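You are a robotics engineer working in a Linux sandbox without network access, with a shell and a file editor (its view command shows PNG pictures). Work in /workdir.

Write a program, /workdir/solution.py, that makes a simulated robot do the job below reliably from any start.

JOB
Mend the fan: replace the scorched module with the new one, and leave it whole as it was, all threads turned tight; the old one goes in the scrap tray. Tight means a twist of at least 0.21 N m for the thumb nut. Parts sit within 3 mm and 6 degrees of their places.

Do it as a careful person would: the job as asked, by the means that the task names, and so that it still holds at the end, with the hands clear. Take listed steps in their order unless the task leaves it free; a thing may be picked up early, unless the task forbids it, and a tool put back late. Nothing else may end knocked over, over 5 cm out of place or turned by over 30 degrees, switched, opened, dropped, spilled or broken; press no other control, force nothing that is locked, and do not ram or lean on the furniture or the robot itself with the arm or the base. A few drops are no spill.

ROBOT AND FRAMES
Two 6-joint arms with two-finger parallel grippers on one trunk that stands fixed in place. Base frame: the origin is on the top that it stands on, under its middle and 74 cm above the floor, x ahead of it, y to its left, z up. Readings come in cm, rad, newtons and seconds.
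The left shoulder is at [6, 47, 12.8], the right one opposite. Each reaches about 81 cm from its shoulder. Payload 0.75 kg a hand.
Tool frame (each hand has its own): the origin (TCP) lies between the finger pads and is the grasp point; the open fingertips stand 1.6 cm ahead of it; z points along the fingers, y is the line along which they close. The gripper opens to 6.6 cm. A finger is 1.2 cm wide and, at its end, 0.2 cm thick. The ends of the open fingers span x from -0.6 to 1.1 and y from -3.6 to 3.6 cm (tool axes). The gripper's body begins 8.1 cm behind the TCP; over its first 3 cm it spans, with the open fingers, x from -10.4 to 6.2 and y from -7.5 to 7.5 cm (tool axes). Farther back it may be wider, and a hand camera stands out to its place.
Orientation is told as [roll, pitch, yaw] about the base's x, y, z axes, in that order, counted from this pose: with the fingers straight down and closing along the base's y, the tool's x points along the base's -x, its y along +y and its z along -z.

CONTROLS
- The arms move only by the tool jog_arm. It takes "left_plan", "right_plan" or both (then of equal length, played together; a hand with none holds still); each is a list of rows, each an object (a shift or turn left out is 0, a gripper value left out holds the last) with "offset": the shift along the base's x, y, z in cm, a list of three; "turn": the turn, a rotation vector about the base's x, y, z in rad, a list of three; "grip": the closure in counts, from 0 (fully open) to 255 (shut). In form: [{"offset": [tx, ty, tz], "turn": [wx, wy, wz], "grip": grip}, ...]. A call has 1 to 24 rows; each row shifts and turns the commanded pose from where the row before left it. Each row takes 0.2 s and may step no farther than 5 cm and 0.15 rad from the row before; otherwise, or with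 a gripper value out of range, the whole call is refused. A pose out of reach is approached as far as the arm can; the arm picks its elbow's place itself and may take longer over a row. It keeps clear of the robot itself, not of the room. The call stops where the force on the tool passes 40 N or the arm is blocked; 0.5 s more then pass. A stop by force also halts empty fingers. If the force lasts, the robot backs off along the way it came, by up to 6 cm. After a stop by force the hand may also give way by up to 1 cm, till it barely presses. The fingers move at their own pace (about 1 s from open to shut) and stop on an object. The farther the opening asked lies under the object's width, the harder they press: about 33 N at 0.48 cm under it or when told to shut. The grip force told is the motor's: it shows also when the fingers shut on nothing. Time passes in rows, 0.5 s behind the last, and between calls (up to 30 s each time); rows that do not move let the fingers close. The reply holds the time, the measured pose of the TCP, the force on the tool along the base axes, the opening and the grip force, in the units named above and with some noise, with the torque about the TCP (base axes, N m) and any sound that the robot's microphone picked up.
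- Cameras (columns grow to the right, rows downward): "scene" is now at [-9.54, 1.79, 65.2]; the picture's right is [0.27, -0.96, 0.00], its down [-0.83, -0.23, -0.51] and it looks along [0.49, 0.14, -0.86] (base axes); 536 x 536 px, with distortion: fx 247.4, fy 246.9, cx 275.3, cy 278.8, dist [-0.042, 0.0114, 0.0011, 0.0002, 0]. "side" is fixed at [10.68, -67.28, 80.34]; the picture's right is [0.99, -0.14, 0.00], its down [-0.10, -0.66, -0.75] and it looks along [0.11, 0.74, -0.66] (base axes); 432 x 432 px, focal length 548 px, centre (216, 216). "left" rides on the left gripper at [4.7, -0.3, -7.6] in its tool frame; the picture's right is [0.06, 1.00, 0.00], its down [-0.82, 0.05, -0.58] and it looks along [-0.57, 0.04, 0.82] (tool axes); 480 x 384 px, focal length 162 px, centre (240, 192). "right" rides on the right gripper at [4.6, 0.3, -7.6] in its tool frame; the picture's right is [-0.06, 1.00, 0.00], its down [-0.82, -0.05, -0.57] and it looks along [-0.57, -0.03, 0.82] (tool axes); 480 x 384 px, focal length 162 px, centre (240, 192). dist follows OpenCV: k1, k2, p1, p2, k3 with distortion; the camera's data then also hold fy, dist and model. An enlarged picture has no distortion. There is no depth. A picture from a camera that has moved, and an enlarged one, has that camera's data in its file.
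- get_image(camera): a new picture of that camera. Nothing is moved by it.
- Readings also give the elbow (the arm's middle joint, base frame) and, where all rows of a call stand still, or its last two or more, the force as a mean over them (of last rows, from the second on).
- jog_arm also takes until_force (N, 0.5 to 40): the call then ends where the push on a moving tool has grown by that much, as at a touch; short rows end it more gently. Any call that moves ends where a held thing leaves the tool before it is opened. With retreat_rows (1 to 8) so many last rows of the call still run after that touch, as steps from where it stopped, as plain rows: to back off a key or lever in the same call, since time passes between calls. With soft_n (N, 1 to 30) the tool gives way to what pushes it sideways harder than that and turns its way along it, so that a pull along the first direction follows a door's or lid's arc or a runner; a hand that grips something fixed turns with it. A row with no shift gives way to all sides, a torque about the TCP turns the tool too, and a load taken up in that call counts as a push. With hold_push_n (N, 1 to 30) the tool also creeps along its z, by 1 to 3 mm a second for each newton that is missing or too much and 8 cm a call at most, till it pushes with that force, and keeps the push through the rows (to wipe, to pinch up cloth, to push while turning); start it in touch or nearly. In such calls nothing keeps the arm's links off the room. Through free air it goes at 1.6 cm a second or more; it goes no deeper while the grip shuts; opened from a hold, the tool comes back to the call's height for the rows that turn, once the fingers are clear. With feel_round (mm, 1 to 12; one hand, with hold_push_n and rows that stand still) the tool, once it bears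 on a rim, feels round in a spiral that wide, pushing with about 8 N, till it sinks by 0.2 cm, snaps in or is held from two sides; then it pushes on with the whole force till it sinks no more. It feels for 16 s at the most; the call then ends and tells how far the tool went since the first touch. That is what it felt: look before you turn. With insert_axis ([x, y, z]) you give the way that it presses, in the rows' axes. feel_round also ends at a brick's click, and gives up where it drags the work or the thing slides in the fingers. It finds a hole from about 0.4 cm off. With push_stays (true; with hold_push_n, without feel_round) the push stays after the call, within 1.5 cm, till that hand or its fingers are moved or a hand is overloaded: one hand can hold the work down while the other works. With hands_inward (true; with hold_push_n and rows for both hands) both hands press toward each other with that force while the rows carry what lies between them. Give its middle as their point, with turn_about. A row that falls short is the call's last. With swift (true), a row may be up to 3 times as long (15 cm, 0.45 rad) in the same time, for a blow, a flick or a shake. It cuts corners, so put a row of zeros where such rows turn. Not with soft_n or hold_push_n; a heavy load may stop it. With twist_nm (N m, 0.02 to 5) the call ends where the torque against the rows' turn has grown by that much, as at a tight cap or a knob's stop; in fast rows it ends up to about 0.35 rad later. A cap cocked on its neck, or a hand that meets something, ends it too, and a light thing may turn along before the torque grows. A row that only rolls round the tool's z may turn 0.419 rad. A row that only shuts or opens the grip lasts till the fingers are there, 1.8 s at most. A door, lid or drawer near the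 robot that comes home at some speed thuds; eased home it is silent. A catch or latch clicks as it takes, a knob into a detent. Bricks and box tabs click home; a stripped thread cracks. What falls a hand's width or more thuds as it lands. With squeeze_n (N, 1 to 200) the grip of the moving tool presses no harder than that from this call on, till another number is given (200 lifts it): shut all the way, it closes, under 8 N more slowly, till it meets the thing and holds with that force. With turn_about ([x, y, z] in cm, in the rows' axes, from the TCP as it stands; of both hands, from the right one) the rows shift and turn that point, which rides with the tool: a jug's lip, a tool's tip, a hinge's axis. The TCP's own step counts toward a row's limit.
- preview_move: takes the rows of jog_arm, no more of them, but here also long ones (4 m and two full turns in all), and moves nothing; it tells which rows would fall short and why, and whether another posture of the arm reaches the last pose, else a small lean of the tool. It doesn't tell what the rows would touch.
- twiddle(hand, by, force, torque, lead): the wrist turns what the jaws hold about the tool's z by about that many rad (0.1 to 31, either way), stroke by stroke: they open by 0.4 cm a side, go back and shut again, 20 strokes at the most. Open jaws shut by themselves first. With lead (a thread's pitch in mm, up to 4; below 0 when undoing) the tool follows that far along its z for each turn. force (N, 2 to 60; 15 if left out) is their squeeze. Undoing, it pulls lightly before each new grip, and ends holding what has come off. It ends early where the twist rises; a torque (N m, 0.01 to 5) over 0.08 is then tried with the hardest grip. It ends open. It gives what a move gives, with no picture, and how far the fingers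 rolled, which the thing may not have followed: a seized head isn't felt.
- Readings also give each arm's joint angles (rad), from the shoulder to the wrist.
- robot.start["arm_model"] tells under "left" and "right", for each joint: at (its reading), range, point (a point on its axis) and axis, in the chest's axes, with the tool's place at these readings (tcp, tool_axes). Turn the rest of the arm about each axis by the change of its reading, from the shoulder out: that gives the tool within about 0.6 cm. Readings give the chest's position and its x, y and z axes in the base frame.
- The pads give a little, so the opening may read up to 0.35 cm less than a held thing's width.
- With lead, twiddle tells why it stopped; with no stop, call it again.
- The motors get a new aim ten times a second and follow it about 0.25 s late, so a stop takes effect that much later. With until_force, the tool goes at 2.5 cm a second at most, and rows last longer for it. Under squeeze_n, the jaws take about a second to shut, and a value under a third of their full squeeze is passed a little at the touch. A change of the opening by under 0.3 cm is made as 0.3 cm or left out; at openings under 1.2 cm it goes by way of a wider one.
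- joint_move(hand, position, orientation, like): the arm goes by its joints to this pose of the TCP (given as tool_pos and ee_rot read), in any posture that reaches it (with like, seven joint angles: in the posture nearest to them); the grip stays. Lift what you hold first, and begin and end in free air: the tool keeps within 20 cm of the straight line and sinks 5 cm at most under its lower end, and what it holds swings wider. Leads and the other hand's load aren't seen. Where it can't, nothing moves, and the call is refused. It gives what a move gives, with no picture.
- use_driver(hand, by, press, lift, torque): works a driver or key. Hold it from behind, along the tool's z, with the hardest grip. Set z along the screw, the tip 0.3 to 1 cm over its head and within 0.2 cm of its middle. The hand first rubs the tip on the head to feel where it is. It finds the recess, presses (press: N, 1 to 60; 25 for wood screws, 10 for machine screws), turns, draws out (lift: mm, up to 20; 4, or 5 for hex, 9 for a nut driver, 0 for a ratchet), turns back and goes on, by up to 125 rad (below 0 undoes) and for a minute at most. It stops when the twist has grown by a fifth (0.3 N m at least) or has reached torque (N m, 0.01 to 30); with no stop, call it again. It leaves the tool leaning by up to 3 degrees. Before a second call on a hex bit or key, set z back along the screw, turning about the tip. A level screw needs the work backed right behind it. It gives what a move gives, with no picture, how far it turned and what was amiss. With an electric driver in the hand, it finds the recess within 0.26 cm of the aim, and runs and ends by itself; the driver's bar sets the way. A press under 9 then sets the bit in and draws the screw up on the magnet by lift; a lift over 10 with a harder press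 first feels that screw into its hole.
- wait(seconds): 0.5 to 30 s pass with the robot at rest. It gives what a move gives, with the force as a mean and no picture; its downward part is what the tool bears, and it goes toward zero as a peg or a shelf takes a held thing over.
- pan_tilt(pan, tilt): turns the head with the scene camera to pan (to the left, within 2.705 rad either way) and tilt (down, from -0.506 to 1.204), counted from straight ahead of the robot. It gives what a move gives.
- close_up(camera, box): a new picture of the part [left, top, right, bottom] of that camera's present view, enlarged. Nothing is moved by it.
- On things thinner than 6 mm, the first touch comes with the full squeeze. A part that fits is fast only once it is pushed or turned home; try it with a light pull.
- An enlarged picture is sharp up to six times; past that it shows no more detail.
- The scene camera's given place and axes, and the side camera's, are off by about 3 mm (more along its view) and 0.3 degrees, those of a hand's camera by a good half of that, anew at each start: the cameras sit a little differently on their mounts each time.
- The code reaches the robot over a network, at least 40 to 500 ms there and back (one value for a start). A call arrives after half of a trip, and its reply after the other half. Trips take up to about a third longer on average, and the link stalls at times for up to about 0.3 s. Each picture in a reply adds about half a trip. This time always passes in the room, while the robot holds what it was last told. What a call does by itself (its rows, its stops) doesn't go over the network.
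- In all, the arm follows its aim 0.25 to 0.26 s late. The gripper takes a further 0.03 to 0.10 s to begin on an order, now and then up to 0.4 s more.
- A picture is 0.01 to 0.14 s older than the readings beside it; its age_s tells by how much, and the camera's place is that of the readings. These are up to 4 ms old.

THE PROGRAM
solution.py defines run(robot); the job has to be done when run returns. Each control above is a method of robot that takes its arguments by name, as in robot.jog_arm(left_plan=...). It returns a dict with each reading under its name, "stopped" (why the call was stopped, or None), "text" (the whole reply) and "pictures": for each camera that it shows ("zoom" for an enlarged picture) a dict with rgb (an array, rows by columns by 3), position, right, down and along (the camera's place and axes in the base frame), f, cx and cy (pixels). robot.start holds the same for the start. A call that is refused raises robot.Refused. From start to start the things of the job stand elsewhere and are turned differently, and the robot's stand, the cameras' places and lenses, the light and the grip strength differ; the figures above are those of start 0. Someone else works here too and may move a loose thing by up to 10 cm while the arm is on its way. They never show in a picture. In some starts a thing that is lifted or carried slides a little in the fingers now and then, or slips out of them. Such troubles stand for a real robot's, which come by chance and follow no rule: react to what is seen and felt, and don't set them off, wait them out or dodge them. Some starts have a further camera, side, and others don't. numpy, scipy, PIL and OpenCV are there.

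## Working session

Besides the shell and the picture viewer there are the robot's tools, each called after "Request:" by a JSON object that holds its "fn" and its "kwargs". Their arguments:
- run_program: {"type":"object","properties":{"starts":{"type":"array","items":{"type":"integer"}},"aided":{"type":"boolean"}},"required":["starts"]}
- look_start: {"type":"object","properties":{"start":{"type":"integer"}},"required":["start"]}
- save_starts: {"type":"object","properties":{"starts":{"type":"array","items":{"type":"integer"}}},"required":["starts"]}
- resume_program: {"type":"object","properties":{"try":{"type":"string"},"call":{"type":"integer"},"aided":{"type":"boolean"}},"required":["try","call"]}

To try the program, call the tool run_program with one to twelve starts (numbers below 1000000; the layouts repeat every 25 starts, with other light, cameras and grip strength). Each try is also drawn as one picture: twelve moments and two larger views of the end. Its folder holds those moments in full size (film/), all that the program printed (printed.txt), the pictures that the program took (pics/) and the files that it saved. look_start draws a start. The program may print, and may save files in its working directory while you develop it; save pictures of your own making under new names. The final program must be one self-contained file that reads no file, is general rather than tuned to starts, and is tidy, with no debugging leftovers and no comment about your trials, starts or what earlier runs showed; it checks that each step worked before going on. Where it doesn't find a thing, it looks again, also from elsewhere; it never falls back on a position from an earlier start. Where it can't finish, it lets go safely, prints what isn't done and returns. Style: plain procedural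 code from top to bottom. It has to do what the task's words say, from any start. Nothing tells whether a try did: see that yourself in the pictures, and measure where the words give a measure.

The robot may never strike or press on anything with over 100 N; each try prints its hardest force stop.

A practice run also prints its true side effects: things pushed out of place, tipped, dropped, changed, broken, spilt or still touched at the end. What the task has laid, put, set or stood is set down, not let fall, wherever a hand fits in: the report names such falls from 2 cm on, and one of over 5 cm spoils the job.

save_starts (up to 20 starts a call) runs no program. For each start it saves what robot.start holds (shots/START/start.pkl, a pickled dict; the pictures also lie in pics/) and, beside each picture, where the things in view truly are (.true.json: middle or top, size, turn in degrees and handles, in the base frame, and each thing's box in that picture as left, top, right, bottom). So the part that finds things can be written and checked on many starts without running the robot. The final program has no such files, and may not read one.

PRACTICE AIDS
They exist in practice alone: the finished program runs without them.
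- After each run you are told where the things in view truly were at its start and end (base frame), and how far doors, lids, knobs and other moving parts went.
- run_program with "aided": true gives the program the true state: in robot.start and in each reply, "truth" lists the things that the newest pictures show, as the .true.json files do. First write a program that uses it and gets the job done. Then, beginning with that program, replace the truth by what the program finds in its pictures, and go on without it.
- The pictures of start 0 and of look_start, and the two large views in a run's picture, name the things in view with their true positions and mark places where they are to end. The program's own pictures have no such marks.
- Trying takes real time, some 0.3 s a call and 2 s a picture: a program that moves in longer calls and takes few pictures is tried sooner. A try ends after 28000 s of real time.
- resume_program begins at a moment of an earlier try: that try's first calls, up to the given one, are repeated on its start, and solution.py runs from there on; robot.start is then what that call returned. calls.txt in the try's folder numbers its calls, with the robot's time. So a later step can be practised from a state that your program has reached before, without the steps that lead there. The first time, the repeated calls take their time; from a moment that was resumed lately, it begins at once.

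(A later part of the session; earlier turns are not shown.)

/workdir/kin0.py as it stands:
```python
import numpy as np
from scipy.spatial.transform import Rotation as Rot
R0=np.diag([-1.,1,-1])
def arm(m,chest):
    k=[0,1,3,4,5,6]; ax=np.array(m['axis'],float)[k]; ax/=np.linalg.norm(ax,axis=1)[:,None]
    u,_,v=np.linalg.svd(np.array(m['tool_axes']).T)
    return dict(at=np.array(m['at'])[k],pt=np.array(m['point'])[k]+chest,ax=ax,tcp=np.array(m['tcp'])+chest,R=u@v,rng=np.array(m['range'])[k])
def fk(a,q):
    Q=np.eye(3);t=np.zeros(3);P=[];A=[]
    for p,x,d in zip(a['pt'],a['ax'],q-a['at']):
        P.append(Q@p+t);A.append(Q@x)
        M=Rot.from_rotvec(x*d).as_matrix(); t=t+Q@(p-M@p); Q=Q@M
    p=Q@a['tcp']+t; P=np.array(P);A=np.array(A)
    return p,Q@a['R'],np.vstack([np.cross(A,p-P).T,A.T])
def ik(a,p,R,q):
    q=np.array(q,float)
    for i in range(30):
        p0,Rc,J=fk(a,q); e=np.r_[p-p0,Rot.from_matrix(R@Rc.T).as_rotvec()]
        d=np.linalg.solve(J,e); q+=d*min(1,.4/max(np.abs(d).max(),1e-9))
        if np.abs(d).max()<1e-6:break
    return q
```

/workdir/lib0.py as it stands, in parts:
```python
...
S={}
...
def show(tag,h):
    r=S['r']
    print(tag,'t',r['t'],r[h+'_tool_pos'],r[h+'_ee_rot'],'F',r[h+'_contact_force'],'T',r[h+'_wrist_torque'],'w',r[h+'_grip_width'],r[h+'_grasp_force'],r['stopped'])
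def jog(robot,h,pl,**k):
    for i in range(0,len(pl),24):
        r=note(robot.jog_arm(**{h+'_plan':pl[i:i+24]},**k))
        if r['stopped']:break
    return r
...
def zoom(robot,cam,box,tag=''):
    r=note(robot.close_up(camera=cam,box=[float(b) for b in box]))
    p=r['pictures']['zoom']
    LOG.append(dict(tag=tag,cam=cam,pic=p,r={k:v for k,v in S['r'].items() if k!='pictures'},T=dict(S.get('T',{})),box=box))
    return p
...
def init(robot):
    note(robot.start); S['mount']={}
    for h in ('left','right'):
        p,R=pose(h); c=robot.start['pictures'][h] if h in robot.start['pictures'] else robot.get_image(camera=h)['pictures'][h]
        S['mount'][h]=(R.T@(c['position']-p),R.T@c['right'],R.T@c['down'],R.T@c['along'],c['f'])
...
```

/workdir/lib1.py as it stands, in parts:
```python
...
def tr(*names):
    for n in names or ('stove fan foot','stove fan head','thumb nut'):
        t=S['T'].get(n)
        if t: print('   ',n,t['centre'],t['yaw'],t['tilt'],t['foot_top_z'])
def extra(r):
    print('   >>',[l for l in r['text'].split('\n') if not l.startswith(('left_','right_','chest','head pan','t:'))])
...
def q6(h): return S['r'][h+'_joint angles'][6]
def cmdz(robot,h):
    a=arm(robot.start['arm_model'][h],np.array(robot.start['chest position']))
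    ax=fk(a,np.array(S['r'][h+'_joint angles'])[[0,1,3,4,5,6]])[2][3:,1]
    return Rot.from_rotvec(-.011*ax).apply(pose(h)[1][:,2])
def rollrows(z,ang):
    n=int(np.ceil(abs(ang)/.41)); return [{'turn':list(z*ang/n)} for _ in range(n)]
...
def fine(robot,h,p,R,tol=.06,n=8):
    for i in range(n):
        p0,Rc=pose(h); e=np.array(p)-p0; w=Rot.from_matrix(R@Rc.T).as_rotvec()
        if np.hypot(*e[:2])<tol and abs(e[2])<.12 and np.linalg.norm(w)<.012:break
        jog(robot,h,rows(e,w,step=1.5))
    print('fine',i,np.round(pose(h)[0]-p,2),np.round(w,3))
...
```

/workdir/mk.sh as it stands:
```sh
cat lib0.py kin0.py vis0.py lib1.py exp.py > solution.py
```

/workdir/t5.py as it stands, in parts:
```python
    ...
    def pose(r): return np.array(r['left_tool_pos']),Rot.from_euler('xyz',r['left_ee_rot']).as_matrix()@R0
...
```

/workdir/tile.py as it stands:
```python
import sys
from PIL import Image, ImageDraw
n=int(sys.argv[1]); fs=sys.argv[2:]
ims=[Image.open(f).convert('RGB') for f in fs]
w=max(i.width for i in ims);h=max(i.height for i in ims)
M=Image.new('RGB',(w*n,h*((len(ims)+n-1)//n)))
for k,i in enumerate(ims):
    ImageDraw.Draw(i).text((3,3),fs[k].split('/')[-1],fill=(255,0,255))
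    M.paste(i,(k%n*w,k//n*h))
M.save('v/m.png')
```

Request:
{"fn": "resume_program", "kwargs": {"try": "runs/010_start0", "call": 45, "aided": true}}

```text
start 0: the program ran to its end; ended at 173 s after 55 calls; force stops 0; side effects: none; picture: runs/011_start0/film.png
truly, at the start (base frame, cm): stove fan foot middle [30.6, 17.6, 6.1], turned -104.0 degrees; new module middle [13.4, 6.2, 1.7], turned -118.0 degrees; stove fan head middle [28.9, 18.0, 9.0], turned -104.0 degrees; thumb nut middle [30.6, 17.6, 12.0], turned -104.0 degrees; scrap top [13.3, 28.8, 0.4], turned -146.0 degrees; left curio cabinet left door middle [50.7, -62.7, 26.0], turned to 0.0 degrees (shut 0.0, open 100.0); green swivel arm middle [49.1, 42.1, 1.2], turned -45.0 degrees; scrap tray middle [13.3, 28.8, 1.1], turned -146.0 degrees; stove fan leaflet middle [36.7, -8.6, 13.3], turned -134.0 degrees; blue swivel arm middle [55.5, 48.4, 1.2], turned -45.0 degrees; tower knob middle [48.7, 61.0, 1.2], turned -135.0 degrees
truly, at the end (base frame, cm): stove fan foot middle [30.5, 18.2, 6.1], turned -97.0 degrees; new module middle [13.4, 6.2, 1.7], turned -118.0 degrees; stove fan head middle [29.6, 32.6, 2.2], turned -96.0 degrees; thumb nut middle [22.4, 31.8, 0.8], turned -101.0 degrees; scorched module middle [30.5, 18.1, 6.5], turned -97.0 degrees; scrap top [12.0, 28.5, 0.4], turned -145.0 degrees; module rest middle [13.4, 6.2, 0.7], turned -118.0 degrees; scrap tray middle [12.0, 28.5, 1.1], turned -145.0 degrees; stove fan leaflet middle [36.7, -8.6, 13.3], turned -134.0 degrees; left curio cabinet left door middle [50.7, -62.7, 26.0], turned to 0.0 degrees (shut 0.0, open 100.0); green swivel arm middle [49.1, 42.1, 1.2], turned -45.0 degrees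; blue swivel arm middle [55.5, 48.4, 1.2], turned -45.0 degrees
truly, parts that move: left curio cabinet left door turns from 0 (shut) to 100 (open) degrees: 0 at the start, 0 to 0 on the way, 0 at the end
16, -0.21, -0.05] w 6.61 0.0 None
goto t 145.9 [30.98, 17.71, 17.23] [0.066, -0.037, -0.155] F [-4.4, 4.6, -3.0] T [-0.18, -0.18, -0.03] w 6.61 0.1 None
fine 2 [ 0.02 -0.01 -0.07] [ 0.004  0.005 -0.004]
fine 1 [-0.04 -0.01  0.1 ] [-0.001 -0.002 -0.003]
grip t 151.4 [31.14, 17.93, 11.03] [0.044, -0.038, -0.147] F [0.3, -2.5, 5.2] T [0.28, 0.03, 0.03] w 5.34 33.2 None
    stove fan foot [30.7, 17.9, 6.1] -97.0 0 [0.0, 12.2]
    stove fan head [28.9, 18.2, 9.0] -98.0 0 [6.8, 11.3]
    thumb nut [22.4, 31.8, 0.8] -101.0 0 [0.0, 1.6]
lift t 153.4 [31.02, 18.2, 11.99] [0.066, -0.016, -0.145] F [0.1, 0.3, -6.9] T [-0.28, -0.15, 0.07] w 5.34 33.2 None
    stove fan foot [30.5, 18.2, 6.1] -98.0 0 [0.0, 12.2]
    stove fan head [28.7, 18.4, 10.0] -98.0 2 [7.6, 12.5]
    thumb nut [22.4, 31.8, 0.8] -101.0 0 [0.0, 1.6]
lift t 155.4 [31.04, 18.24, 13.82] [0.075, -0.011, -0.145] F [1.4, -1.8, -8.1] T [-0.24, -0.16, 0.02] w 5.34 32.7 None
    stove fan foot [30.4, 18.3, 6.1] -98.0 0 [0.0, 12.2]
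    stove fan head [28.7, 18.5, 11.9] -98.0 2 [9.4, 14.4]
    thumb nut [22.4, 31.8, 0.8] -101.0 0 [0.0, 1.6]
lift t 157.4 [31.18, 18.1, 16.13] [0.075, -0.012, -0.145] F [0.9, -2.2, -8.2] T [-0.19, -0.17, 0.01] w 5.34 33.0 None
    stove fan foot [30.5, 18.2, 6.1] -97.0 0 [0.0, 12.2]
    stove fan head [28.8, 18.3, 14.2] -98.0 2 [11.7, 16.7]
    thumb nut [22.4, 31.8, 0.8] -101.0 0 [0.0, 1.6]
goto t 159.5 [31.54, 31.66, 19.24] [0.028, -0.054, -0.147] F [7.9, -4.7, -0.4] T [0.02, -0.24, -0.01] w 5.34 32.7 None
goto t 161.1 [31.58, 32.45, 6.42] [0.035, -0.056, -0.146] F [1.1, 0.3, 1.7] T [-0.01, 0.23, 0.02] w 5.34 33.0 None
touch t 163.9 [31.55, 32.46, 4.32] [0.035, -0.056, -0.148] F [0.6, -0.9, 2.8] T [0.07, 0.23, 0.05] w 5.34 33.0 None
   >> ["left joints allow a turn about the tool's z of: [3.491, -2.618]"]
    stove fan foot [30.5, 18.2, 6.1] -97.0 0 [0.0, 12.2]
    stove fan head [29.5, 32.6, 2.4] -96.0 3 [-0.2, 4.9]
    thumb nut [22.4, 31.8, 0.8] -101.0 0 [0.0, 1.6]
    stove fan foot [30.5, 18.2, 6.1] -97.0 0 [0.0, 12.2]
    stove fan head [29.6, 32.6, 2.2] -96.0 0 [0.0, 4.5]
    thumb nut [22.4, 31.8, 0.8] -101.0 0 [0.0, 1.6]
goto t 167.5 [31.56, 31.71, 18.69] [0.049, -0.037, -0.149] F [2.4, 0.0, -5.6] T [-0.04, -0.23, -0.04] w 6.55 0.0 None
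goto t 169.1 [30.74, 18.03, 17.86] [0.042, -0.054, -0.152] F [-4.3, 5.7, -3.1] T [-0.24, -0.11, 0.01] w 6.55 0.1 None
goto t 172.3 [30.93, 17.46, 17.05] [0.023, 0.044, -1.707] F [-5.5, 7.0, -3.4] T [-0.11, -0.21, -0.03] w 6.55 0.2 None
```

```bash
cd /workdir; python3 tile.py 4 $(ls runs/011_start0/pics/*zoom.png)
```

```text
(no output)
```

View /workdir/v/m.png

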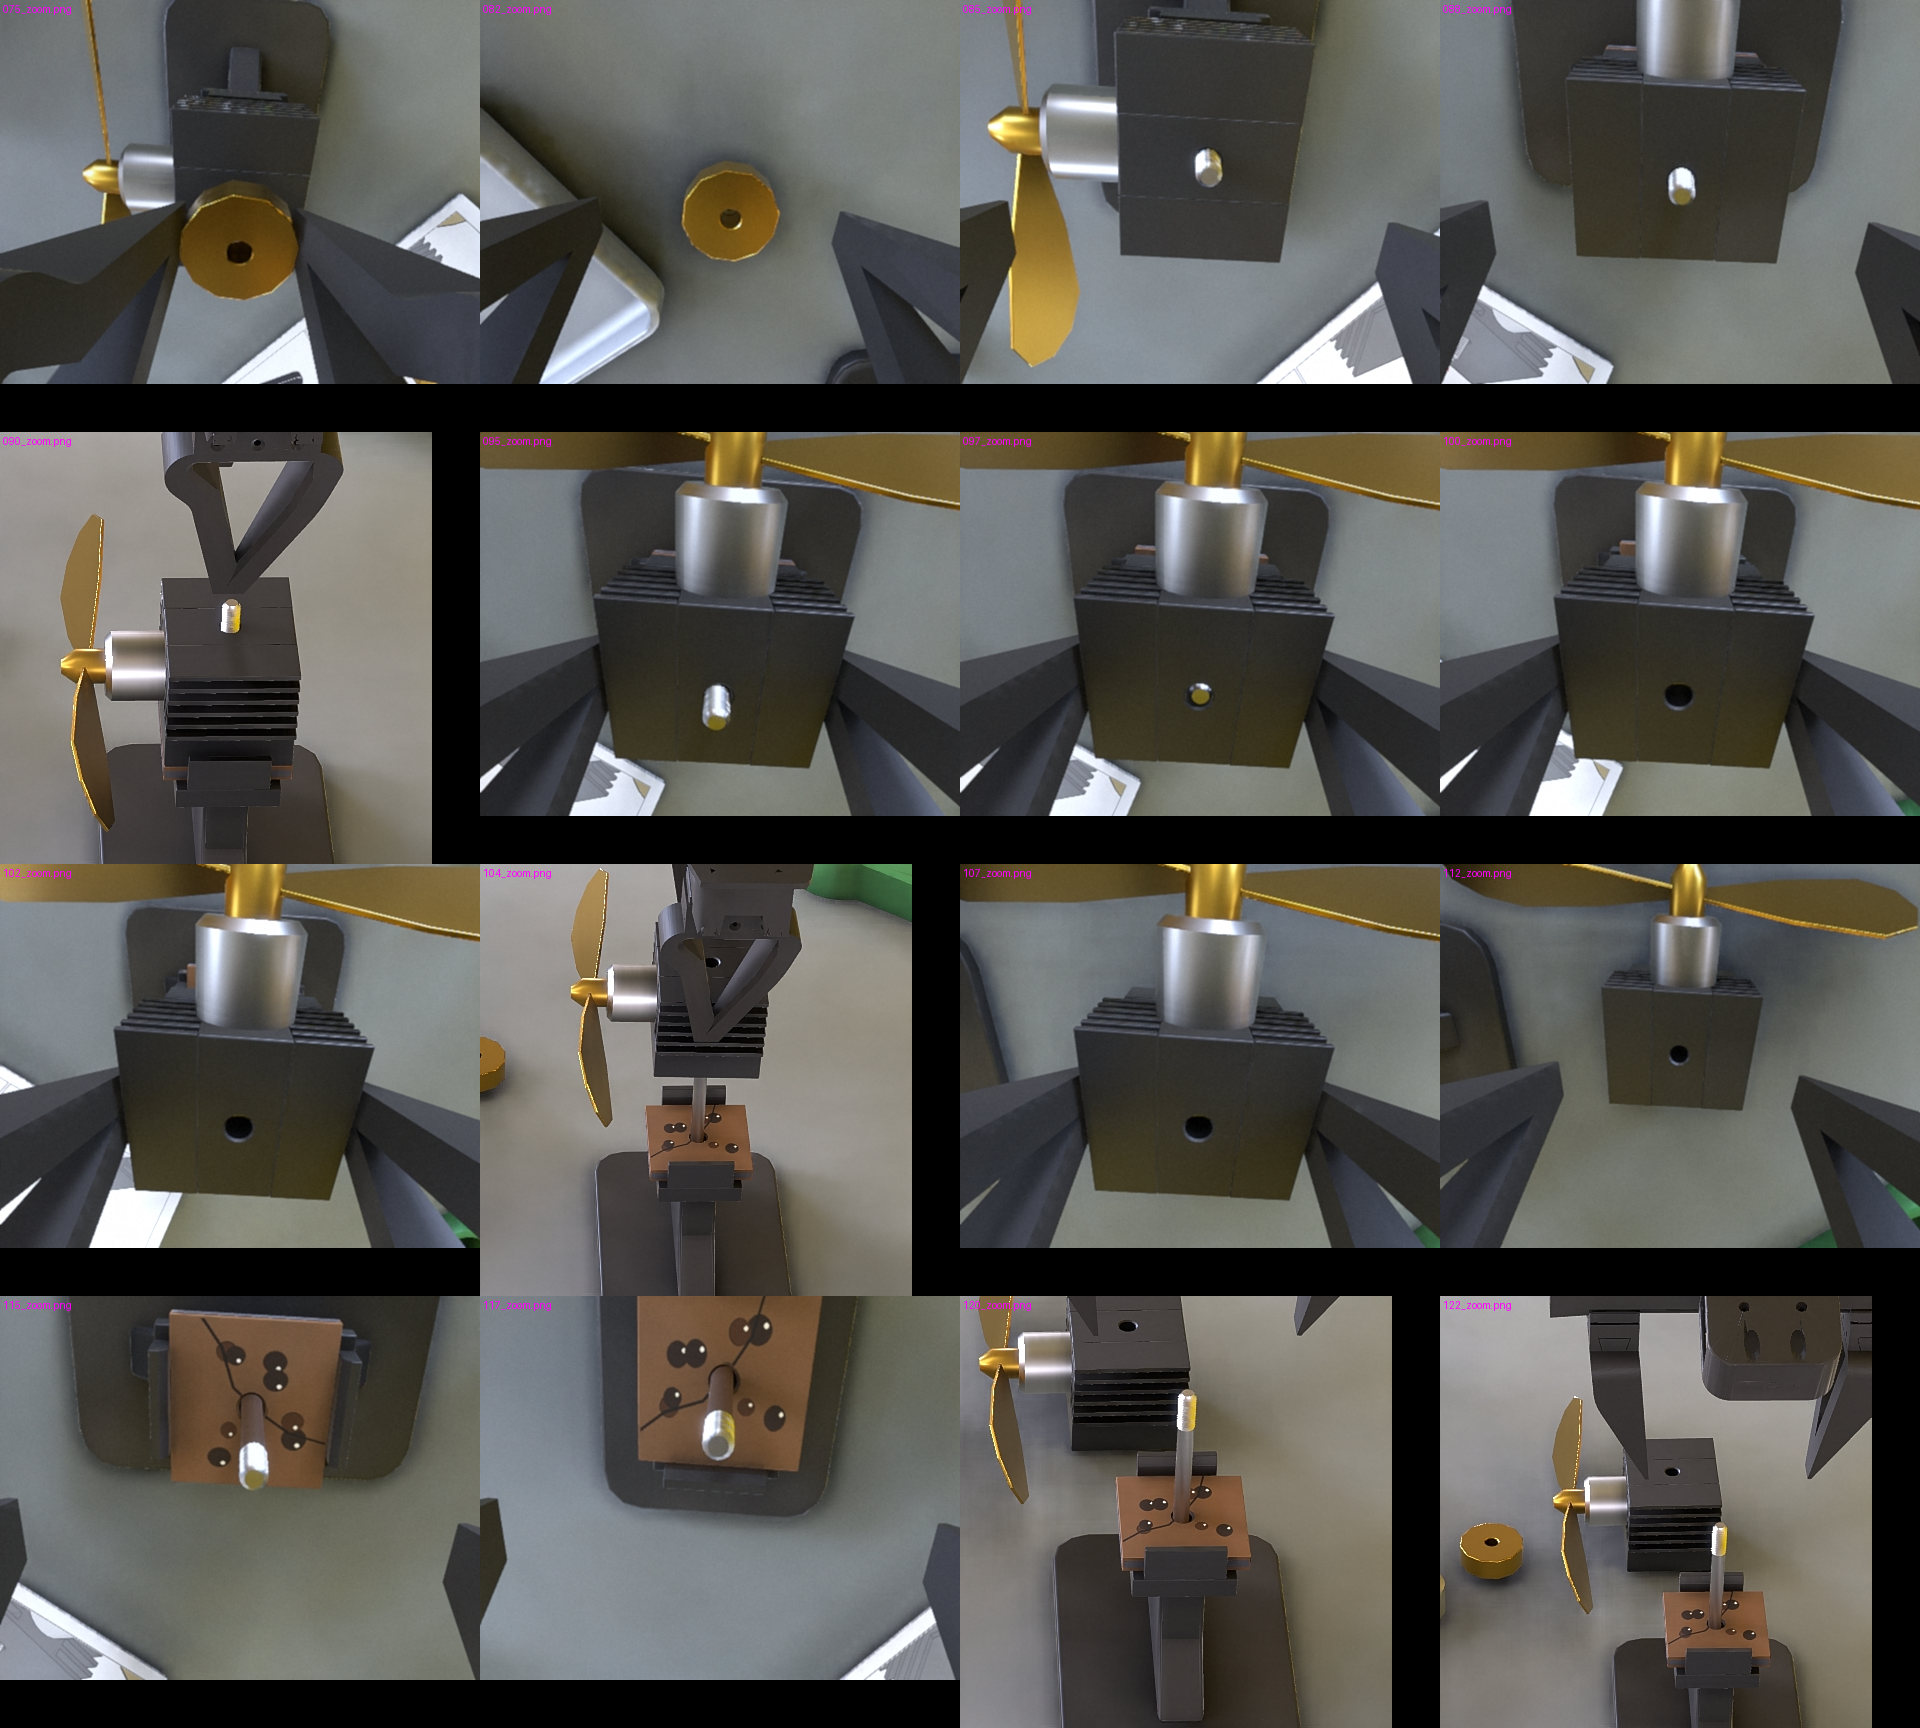

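```bash
cd /workdir; head -16 runs/010_start0/calls.txt | tr '\n' ';'; cat > exp.py <<'E'
def run(robot):
    init(robot)
    h='left'
    z=cmdz(robot,h)
    jog(robot,h,rollrows(z,-np.pi/2))
    jog(robot,h,[{'grip':255}],squeeze_n=200); show('grip',h)
    def step(a,k,**kw):
        out=[]
        for i in range(k):
            r=jog(robot,h,[{'turn':list(z*a)}],**kw); out.append('%.3f:%.2f'%(q6(h),r[h+'_wrist_torque'][2]))
        print(a,' '.join(out),'w',r[h+'_grip_width'],'F',r[h+'_contact_force']); extra(r)
        zoom(robot,h,[130,60,350,236]); tr()
    step(-.02,8); step(-.1,6); step(.1,4); step(.03,14); step(.03,8)
    jog(robot,h,[{'offset':[0,0,-.3]}]*3); show('press',h)
    step(.03,8)
    step(-.03,10); step(-.1,5)
E
sh mk.sh
```

```text
1 3.2 s jog_arm;2 4.2 s jog_arm;3 4.3 s close_up;4 5.2 s jog_arm;5 6.1 s jog_arm;6 6.2 s close_up;7 8.5 s jog_arm;8 8.6 s close_up;9 9.7 s jog_arm;10 10.5 s jog_arm;11 14.8 s jog_arm;12 19.3 s jog_arm;13 23.6 s jog_arm;14 23.8 s close_up;15 28.1 s jog_arm;16 32.5 s jog_arm;
```

Request:
{"fn": "resume_program", "kwargs": {"try": "runs/010_start0", "call": 11, "aided": true}}

```text
start 0: the program ran to its end; ended at 73 s after 76 calls; force stops 0; side effects: sf head is still touched; sf nut is still touched; picture: runs/012_start0/film.png
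truly, at the start (base frame, cm): stove fan foot middle [30.6, 17.6, 6.1], turned -104.0 degrees; new module middle [13.4, 6.2, 1.7], turned -118.0 degrees; stove fan head middle [28.9, 18.0, 9.0], turned -104.0 degrees; thumb nut middle [30.6, 17.6, 12.0], turned -104.0 degrees; scrap top [13.3, 28.8, 0.4], turned -146.0 degrees; left curio cabinet left door middle [50.7, -62.7, 26.0], turned to 0.0 degrees (shut 0.0, open 100.0); green swivel arm middle [49.1, 42.1, 1.2], turned -45.0 degrees; scrap tray middle [13.3, 28.8, 1.1], turned -146.0 degrees; stove fan leaflet middle [36.7, -8.6, 13.3], turned -134.0 degrees; blue swivel arm middle [55.5, 48.4, 1.2], turned -45.0 degrees; tower knob middle [48.7, 61.0, 1.2], turned -135.0 degrees
truly, at the end (base frame, cm): stove fan foot middle [30.6, 17.3, 6.1], turned -111.0 degrees; new module middle [13.4, 6.2, 1.7], turned -118.0 degrees; stove fan head middle [28.9, 18.0, 9.0], turned -111.0 degrees; thumb nut middle [30.6, 17.3, 12.0], turned -79.0 degrees; scorched module middle [30.6, 17.3, 6.5], turned -111.0 degrees; scrap top [13.3, 28.8, 0.4], turned -146.0 degrees; scrap tray middle [13.3, 28.8, 1.1], turned -146.0 degrees; module rest middle [13.4, 6.2, 0.7], turned -118.0 degrees; stove fan leaflet middle [36.7, -8.6, 13.3], turned -134.0 degrees; left curio cabinet left door middle [50.7, -62.7, 26.0], turned to 0.0 degrees (shut 0.0, open 100.0); green swivel arm middle [49.1, 42.1, 1.2], turned -45.0 degrees; blue swivel arm middle [55.5, 48.4, 1.2], turned -45.0 degrees
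truly, parts that move: left curio cabinet left door turns from 0 (shut) to 100 (open) degrees: 0 at the start, 0 to 0 on the way, 0 at the end
 -102.0 0 [0.0, 12.2]
    stove fan head [28.8, 17.9, 9.0] -102.0 0 [6.8, 11.3]
    thumb nut [30.5, 17.6, 12.0] -60.0 0 [11.2, 12.8]
0.1 -0.634:0.01 -0.733:0.09 -0.833:0.04 -0.927:0.10 w 2.93 F [-1.8, 2.0, -0.2]
   >> ["left joints allow a turn about the tool's z of: [2.094, -4.014]"]
    stove fan foot [30.6, 17.5, 6.1] -102.0 0 [0.0, 12.2]
    stove fan head [28.8, 17.9, 9.0] -102.0 0 [6.8, 11.3]
    thumb nut [30.6, 17.5, 12.0] -82.0 0 [11.2, 12.8]
0.03 -0.963:0.12 -0.991:0.09 -1.021:0.08 -1.047:0.12 -1.073:0.14 -1.112:0.05 -1.133:0.14 -1.166:0.11 -1.189:0.22 -1.222:0.09 -1.248:0.16 -1.279:0.07 -1.306:0.16 -1.342:0.18 w 2.9 F [0.5, 0.6, 1.7]
   >> ["left joints allow a turn about the tool's z of: [1.571, -4.363]"]
    stove fan foot [30.5, 17.5, 6.1] -104.0 0 [0.0, 12.2]
    stove fan head [28.8, 17.9, 9.0] -104.0 0 [6.8, 11.3]
    thumb nut [30.5, 17.5, 12.0] -104.0 0 [11.2, 12.8]
0.03 -1.361:0.21 -1.395:0.21 -1.431:0.17 -1.456:0.23 -1.478:0.31 -1.522:0.16 -1.546:0.26 -1.571:0.23 w 2.9 F [3.4, -5.0, 2.6]
   >> ["left joints allow a turn about the tool's z of: [1.396, -4.538]"]
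    stove fan foot [30.4, 17.5, 6.1] -110.0 0 [0.0, 12.2]
    stove fan head [28.8, 18.1, 9.0] -110.0 0 [6.8, 11.3]
    thumb nut [30.4, 17.5, 12.0] -114.0 0 [11.2, 12.8]
press t 53.0 [31.21, 17.8, 13.04] [0.005, 0.054, -2.489] F [-1.0, 1.2, 14.9] T [0.37, 0.27, 0.19] w 2.9 32.9 None
0.03 -1.599:0.26 -1.630:0.31 -1.658:0.30 -1.684:0.32 -1.712:0.33 -1.742:0.38 -1.766:0.46 -1.794:0.48 w 2.9 F [-1.4, 1.8, 9.1]
   >> ["left joints allow a turn about the tool's z of: [1.222, -4.887]"]
    stove fan foot [30.5, 17.5, 6.1] -111.0 0 [0.0, 12.2]
    stove fan head [28.9, 18.1, 9.0] -111.0 0 [6.8, 11.3]
    thumb nut [30.5, 17.5, 12.0] -121.0 0 [11.2, 12.8]
-0.03 -1.798:0.19 -1.798:-0.04 -1.768:-0.12 -1.740:-0.14 -1.707:-0.14 -1.682:-0.14 -1.649:-0.12 -1.614:-0.12 -1.590:-0.08 -1.559:-0.08 w 2.9 F [-2.7, 4.5, 11.2]
   >> ["left joints allow a turn about the tool's z of: [1.396, -4.538]"]
    stove fan foot [30.5, 17.4, 6.1] -111.0 0 [0.0, 12.2]
    stove fan head [28.9, 18.0, 9.0] -111.0 0 [6.8, 11.3]
    thumb nut [30.5, 17.4, 12.0] -108.0 0 [11.2, 12.8]
-0.1 -1.456:-0.09 -1.349:-0.08 -1.257:-0.10 -1.157:-0.10 -1.056:-0.11 w 2.9 F [-2.4, 1.8, 10.9]
   >> ["left joints allow a turn about the tool's z of: [1.92, -4.014]"]
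    stove fan foot [30.6, 17.3, 6.1] -111.0 0 [0.0, 12.2]
    stove fan head [28.9, 18.0, 9.0] -111.0 0 [6.8, 11.3]
    thumb nut [30.6, 17.3, 12.0] -80.0 0 [11.2, 12.8]
```

```bash
cd /workdir; grep -v -e '>>' -e head runs/012_start0/printed.txt | head -14
```

```text
grip t 17.7 [31.17, 17.99, 13.09] [0.012, 0.054, -2.204] F [0.3, 0.4, 0.1] T [0.1, 0.23, -0.04] w 2.93 33.2 None
-0.02 -1.297:-0.17 -1.274:-0.14 -1.258:-0.16 -1.236:-0.17 -1.211:-0.14 -1.197:-0.10 -1.171:-0.08 -1.155:-0.14 w 2.93 F [-2.5, 4.3, -0.3]
    stove fan foot [30.5, 17.6, 6.1] -102.0 0 [0.0, 12.2]
    thumb nut [30.5, 17.6, 12.0] -95.0 0 [11.2, 12.8]
-0.1 -1.052:-0.07 -0.946:-0.06 -0.848:-0.06 -0.752:-0.08 -0.646:-0.06 -0.552:-0.10 w 2.93 F [-5.8, 5.2, 1.3]
    stove fan foot [30.5, 17.6, 6.1] -102.0 0 [0.0, 12.2]
    thumb nut [30.5, 17.6, 12.0] -60.0 0 [11.2, 12.8]
0.1 -0.634:0.01 -0.733:0.09 -0.833:0.04 -0.927:0.10 w 2.93 F [-1.8, 2.0, -0.2]
    stove fan foot [30.6, 17.5, 6.1] -102.0 0 [0.0, 12.2]
    thumb nut [30.6, 17.5, 12.0] -82.0 0 [11.2, 12.8]
0.03 -0.963:0.12 -0.991:0.09 -1.021:0.08 -1.047:0.12 -1.073:0.14 -1.112:0.05 -1.133:0.14 -1.166:0.11 -1.189:0.22 -1.222:0.09 -1.248:0.16 -1.279:0.07 -1.306:0.16 -1.342:0.18 w 2.9 F [0.5, 0.6, 1.7]
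    stove fan foot [30.5, 17.5, 6.1] -104.0 0 [0.0, 12.2]
    thumb nut [30.5, 17.5, 12.0] -104.0 0 [11.2, 12.8]
0.03 -1.361:0.21 -1.395:0.21 -1.431:0.17 -1.456:0.23 -1.478:0.31 -1.522:0.16 -1.546:0.26 -1.571:0.23 w 2.9 F [3.4, -5.0, 2.6]
```

```bash
cd /workdir; cat > exp.py <<'E'
def run(robot):
    init(robot)
    h='left'
    z=cmdz(robot,h)
    jog(robot,h,[{'offset':[0,0,.8]}]+rollrows(z,-np.pi*5/6)); fine(robot,h,np.array([31.15,17.9,13.45]),pose(h)[1])
    jog(robot,h,[{'grip':255}],squeeze_n=200); show('grip',h)
    def rel():
        zoom(robot,h,[130,60,350,236]); T=S['T']; print('   foot',T['stove fan foot']['centre'],T['stove fan foot']['yaw'],'nut rel',T['thumb nut']['yaw']-T['stove fan foot']['yaw'],T['thumb nut']['centre'][2],'q6',q6(h))
    jog(robot,h,[{'turn':list(-z*.1)}]*6); show('loose',h); rel()
    r=jog(robot,h,[{'offset':[0,0,0]}]*10,hold_push_n=15); show('press',h); extra(r)
    for tw in(.1,.2,.3,.4,.5,.7,.9):
        r=jog(robot,h,[{'turn':list(z*.04)}]*24,hold_push_n=15,twist_nm=tw); show('tw %.1f'%tw,h); rel()
        if 'sound' in r['text']: extra(r)
        r=jog(robot,h,[{'turn':list(-z*.03)}]*2); show(' back',h)
E
sh mk.sh
```

```text
(no output)
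```

Request:
{"fn": "resume_program", "kwargs": {"try": "runs/010_start0", "call": 11, "aided": true}}

```text
start 0: the program ran to its end; ended at 74 s after 32 calls; force stops 0; side effects: sf head is still touched; sf nut is still touched; picture: runs/013_start0/film.png
truly, at the start (base frame, cm): stove fan foot middle [30.6, 17.6, 6.1], turned -104.0 degrees; new module middle [13.4, 6.2, 1.7], turned -118.0 degrees; stove fan head middle [28.9, 18.0, 9.0], turned -104.0 degrees; thumb nut middle [30.6, 17.6, 12.0], turned -104.0 degrees; scrap top [13.3, 28.8, 0.4], turned -146.0 degrees; left curio cabinet left door middle [50.7, -62.7, 26.0], turned to 0.0 degrees (shut 0.0, open 100.0); green swivel arm middle [49.1, 42.1, 1.2], turned -45.0 degrees; scrap tray middle [13.3, 28.8, 1.1], turned -146.0 degrees; stove fan leaflet middle [36.7, -8.6, 13.3], turned -134.0 degrees; blue swivel arm middle [55.5, 48.4, 1.2], turned -45.0 degrees; tower knob middle [48.7, 61.0, 1.2], turned -135.0 degrees
truly, at the end (base frame, cm): stove fan foot middle [31.6, 16.7, 6.1], turned -115.0 degrees; new module middle [13.4, 6.2, 1.7], turned -118.0 degrees; stove fan head middle [30.0, 17.4, 9.0], turned -115.0 degrees; thumb nut middle [31.6, 16.7, 12.0], turned 113.0 degrees; scorched module middle [31.6, 16.7, 6.5], turned -115.0 degrees; scrap top [13.3, 28.8, 0.4], turned -146.0 degrees; module rest middle [13.4, 6.2, 0.7], turned -118.0 degrees; scrap tray middle [13.3, 28.8, 1.1], turned -146.0 degrees; stove fan leaflet middle [36.7, -8.6, 13.3], turned -134.0 degrees; left curio cabinet left door middle [50.7, -62.7, 26.0], turned to 0.0 degrees (shut 0.0, open 100.0); green swivel arm middle [49.1, 42.1, 1.2], turned -45.0 degrees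; blue swivel arm middle [55.5, 48.4, 1.2], turned -45.0 degrees
truly, parts that move: left curio cabinet left door turns from 0 (shut) to 100 (open) degrees: 0 at the start, 0 to 0 on the way, 0 at the end
.618]"]
tw 0.1 t 33.4 [31.02, 17.76, 13.17] [0.051, 0.01, -1.129] F [0.7, -0.2, 4.0] T [-0.21, -0.01, -0.09] w 2.93 33.1 stopped in row 15 (left hand): the torque grew by the amount asked; the commanded pose is now the measured one
   foot [30.7, 17.6, 6.1] -103.0 nut rel 7.0 12.0 q6 -0.225
 back t 34.6 [31.01, 17.76, 13.17] [0.051, 0.009, -1.068] F [-2.5, 4.3, -0.9] T [-0.34, -0.11, -0.07] w 2.93 33.0 None
tw 0.2 t 38.4 [31.21, 17.64, 13.07] [0.056, -0.005, -1.331] F [-0.1, 0.3, 4.0] T [-0.16, -0.13, -0.02] w 2.9 32.9 stopped in row 8 (left hand): the torque grew by the amount asked; the commanded pose is now the measured one
   foot [30.9, 17.5, 6.1] -105.0 nut rel -1.0 12.0 q6 -0.429
 back t 39.6 [31.2, 17.64, 13.07] [0.057, -0.007, -1.279] F [0.4, 1.3, 2.5] T [-0.28, 0.02, -0.16] w 2.9 33.2 None
tw 0.3 t 43.6 [31.5, 17.46, 13.0] [0.065, -0.023, -1.513] F [1.8, -0.5, 4.0] T [-0.03, 0.03, -0.07] w 2.93 33.4 stopped in row 8 (left hand): the torque grew by the amount asked; the commanded pose is now the measured one
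   foot [31.2, 17.3, 6.1] -107.0 nut rel -8.0 12.0 q6 -0.621
 back t 44.8 [31.5, 17.45, 13.0] [0.068, -0.024, -1.466] F [-0.2, 1.2, 2.6] T [-0.27, 0.1, -0.25] w 2.93 33.1 None
tw 0.4 t 49.2 [31.7, 17.23, 12.96] [0.072, -0.047, -1.773] F [1.5, -0.9, 4.5] T [0.28, 0.47, 0.02] w 2.93 33.4 stopped in row 11 (left hand): the torque grew by the amount asked; the commanded pose is now the measured one
   foot [31.4, 17.0, 6.1] -110.0 nut rel -20.0 12.0 q6 -0.908
 back t 50.4 [31.71, 17.23, 12.97] [0.075, -0.045, -1.743] F [2.2, -1.0, 4.8] T [0.15, 0.37, -0.3] w 2.93 32.9 None
tw 0.5 t 59.4 [31.93, 16.85, 12.96] [0.075, -0.044, -2.623] F [-6.6, 6.6, 18.9] T [0.04, 0.28, 0.39] w 2.96 32.8 None
   foot [31.6, 16.7, 6.1] -114.0 nut rel -63.0 12.0 q6 -1.812
 back t 60.6 [31.94, 16.84, 12.95] [0.075, -0.044, -2.629] F [-0.7, 1.0, 24.6] T [0.69, 0.49, -0.09] w 2.96 32.4 None
tw 0.7 t 68.4 [31.99, 16.79, 12.95] [0.035, -0.04, 2.766] F [-1.6, 0.9, 19.1] T [0.34, -0.03, 0.43] w 2.96 33.4 None
   foot [31.6, 16.7, 6.1] -114.0 nut rel 246.0 12.0 q6 -2.695
 back t 69.6 [31.99, 16.78, 12.95] [0.031, -0.039, 2.763] F [-1.3, 3.5, 20.2] T [0.31, 0.13, -0.08] w 2.96 33.1 None
tw 0.9 t 73.2 [32.01, 16.76, 12.96] [0.012, -0.047, 2.425] F [-3.3, 5.2, 16.7] T [-0.2, -0.18, 0.48] w 2.96 33.2 None
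   foot [31.6, 16.7, 6.1] -115.0 nut rel 228.0 12.0 q6 -3.014
 back t 74.4 [32.01, 16.76, 12.96] [0.012, -0.047, 2.421] F [-0.6, 1.7, 19.4] T [0.05, -0.02, 0.04] w 2.96 33.1 None
```

```bash
cd /workdir; head -16 runs/013_start0/printed.txt
```

```text
fine 4 [-0.01 -0.05 -0.06] [-0.    -0.002  0.001]
grip t 21.6 [31.0, 17.81, 13.4] [0.049, 0.033, -1.166] F [-0.2, 0.3, 1.5] T [-0.16, 0.19, -0.01] w 2.93 32.9 None
loose t 23.4 [30.93, 17.8, 13.38] [0.047, 0.009, -0.587] F [-2.0, 0.5, 1.9] T [0.14, -0.36, -0.08] w 2.93 32.3 None
   foot [30.6, 17.6, 6.1] -103.0 nut rel 33.0 12.0 q6 0.312
press t 26.4 [30.94, 17.78, 13.28] [0.04, -0.003, -0.583] F [-4.3, 2.8, 17.4] T [0.27, 0.17, -0.06] w 2.93 32.4 None
   >> ["left joints allow a turn about the tool's z of: [3.316, -2.618]"]
tw 0.1 t 33.4 [31.02, 17.76, 13.17] [0.051, 0.01, -1.129] F [0.7, -0.2, 4.0] T [-0.21, -0.01, -0.09] w 2.93 33.1 stopped in row 15 (left hand): the torque grew by the amount asked; the commanded pose is now the measured one
   foot [30.7, 17.6, 6.1] -103.0 nut rel 7.0 12.0 q6 -0.225
 back t 34.6 [31.01, 17.76, 13.17] [0.051, 0.009, -1.068] F [-2.5, 4.3, -0.9] T [-0.34, -0.11, -0.07] w 2.93 33.0 None
tw 0.2 t 38.4 [31.21, 17.64, 13.07] [0.056, -0.005, -1.331] F [-0.1, 0.3, 4.0] T [-0.16, -0.13, -0.02] w 2.9 32.9 stopped in row 8 (left hand): the torque grew by the amount asked; the commanded pose is now the measured one
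   foot [30.9, 17.5, 6.1] -105.0 nut rel -1.0 12.0 q6 -0.429
 back t 39.6 [31.2, 17.64, 13.07] [0.057, -0.007, -1.279] F [0.4, 1.3, 2.5] T [-0.28, 0.02, -0.16] w 2.9 33.2 None
tw 0.3 t 43.6 [31.5, 17.46, 13.0] [0.065, -0.023, -1.513] F [1.8, -0.5, 4.0] T [-0.03, 0.03, -0.07] w 2.93 33.4 stopped in row 8 (left hand): the torque grew by the amount asked; the commanded pose is now the measured one
   foot [31.2, 17.3, 6.1] -107.0 nut rel -8.0 12.0 q6 -0.621
 back t 44.8 [31.5, 17.45, 13.0] [0.068, -0.024, -1.466] F [-0.2, 1.2, 2.6] T [-0.27, 0.1, -0.25] w 2.93 33.1 None
tw 0.4 t 49.2 [31.7, 17.23, 12.96] [0.072, -0.047, -1.773] F [1.5, -0.9, 4.5] T [0.28, 0.47, 0.02] w 2.93 33.4 stopped in row 11 (left hand): the torque grew by the amount asked; the commanded pose is now the measured one
```

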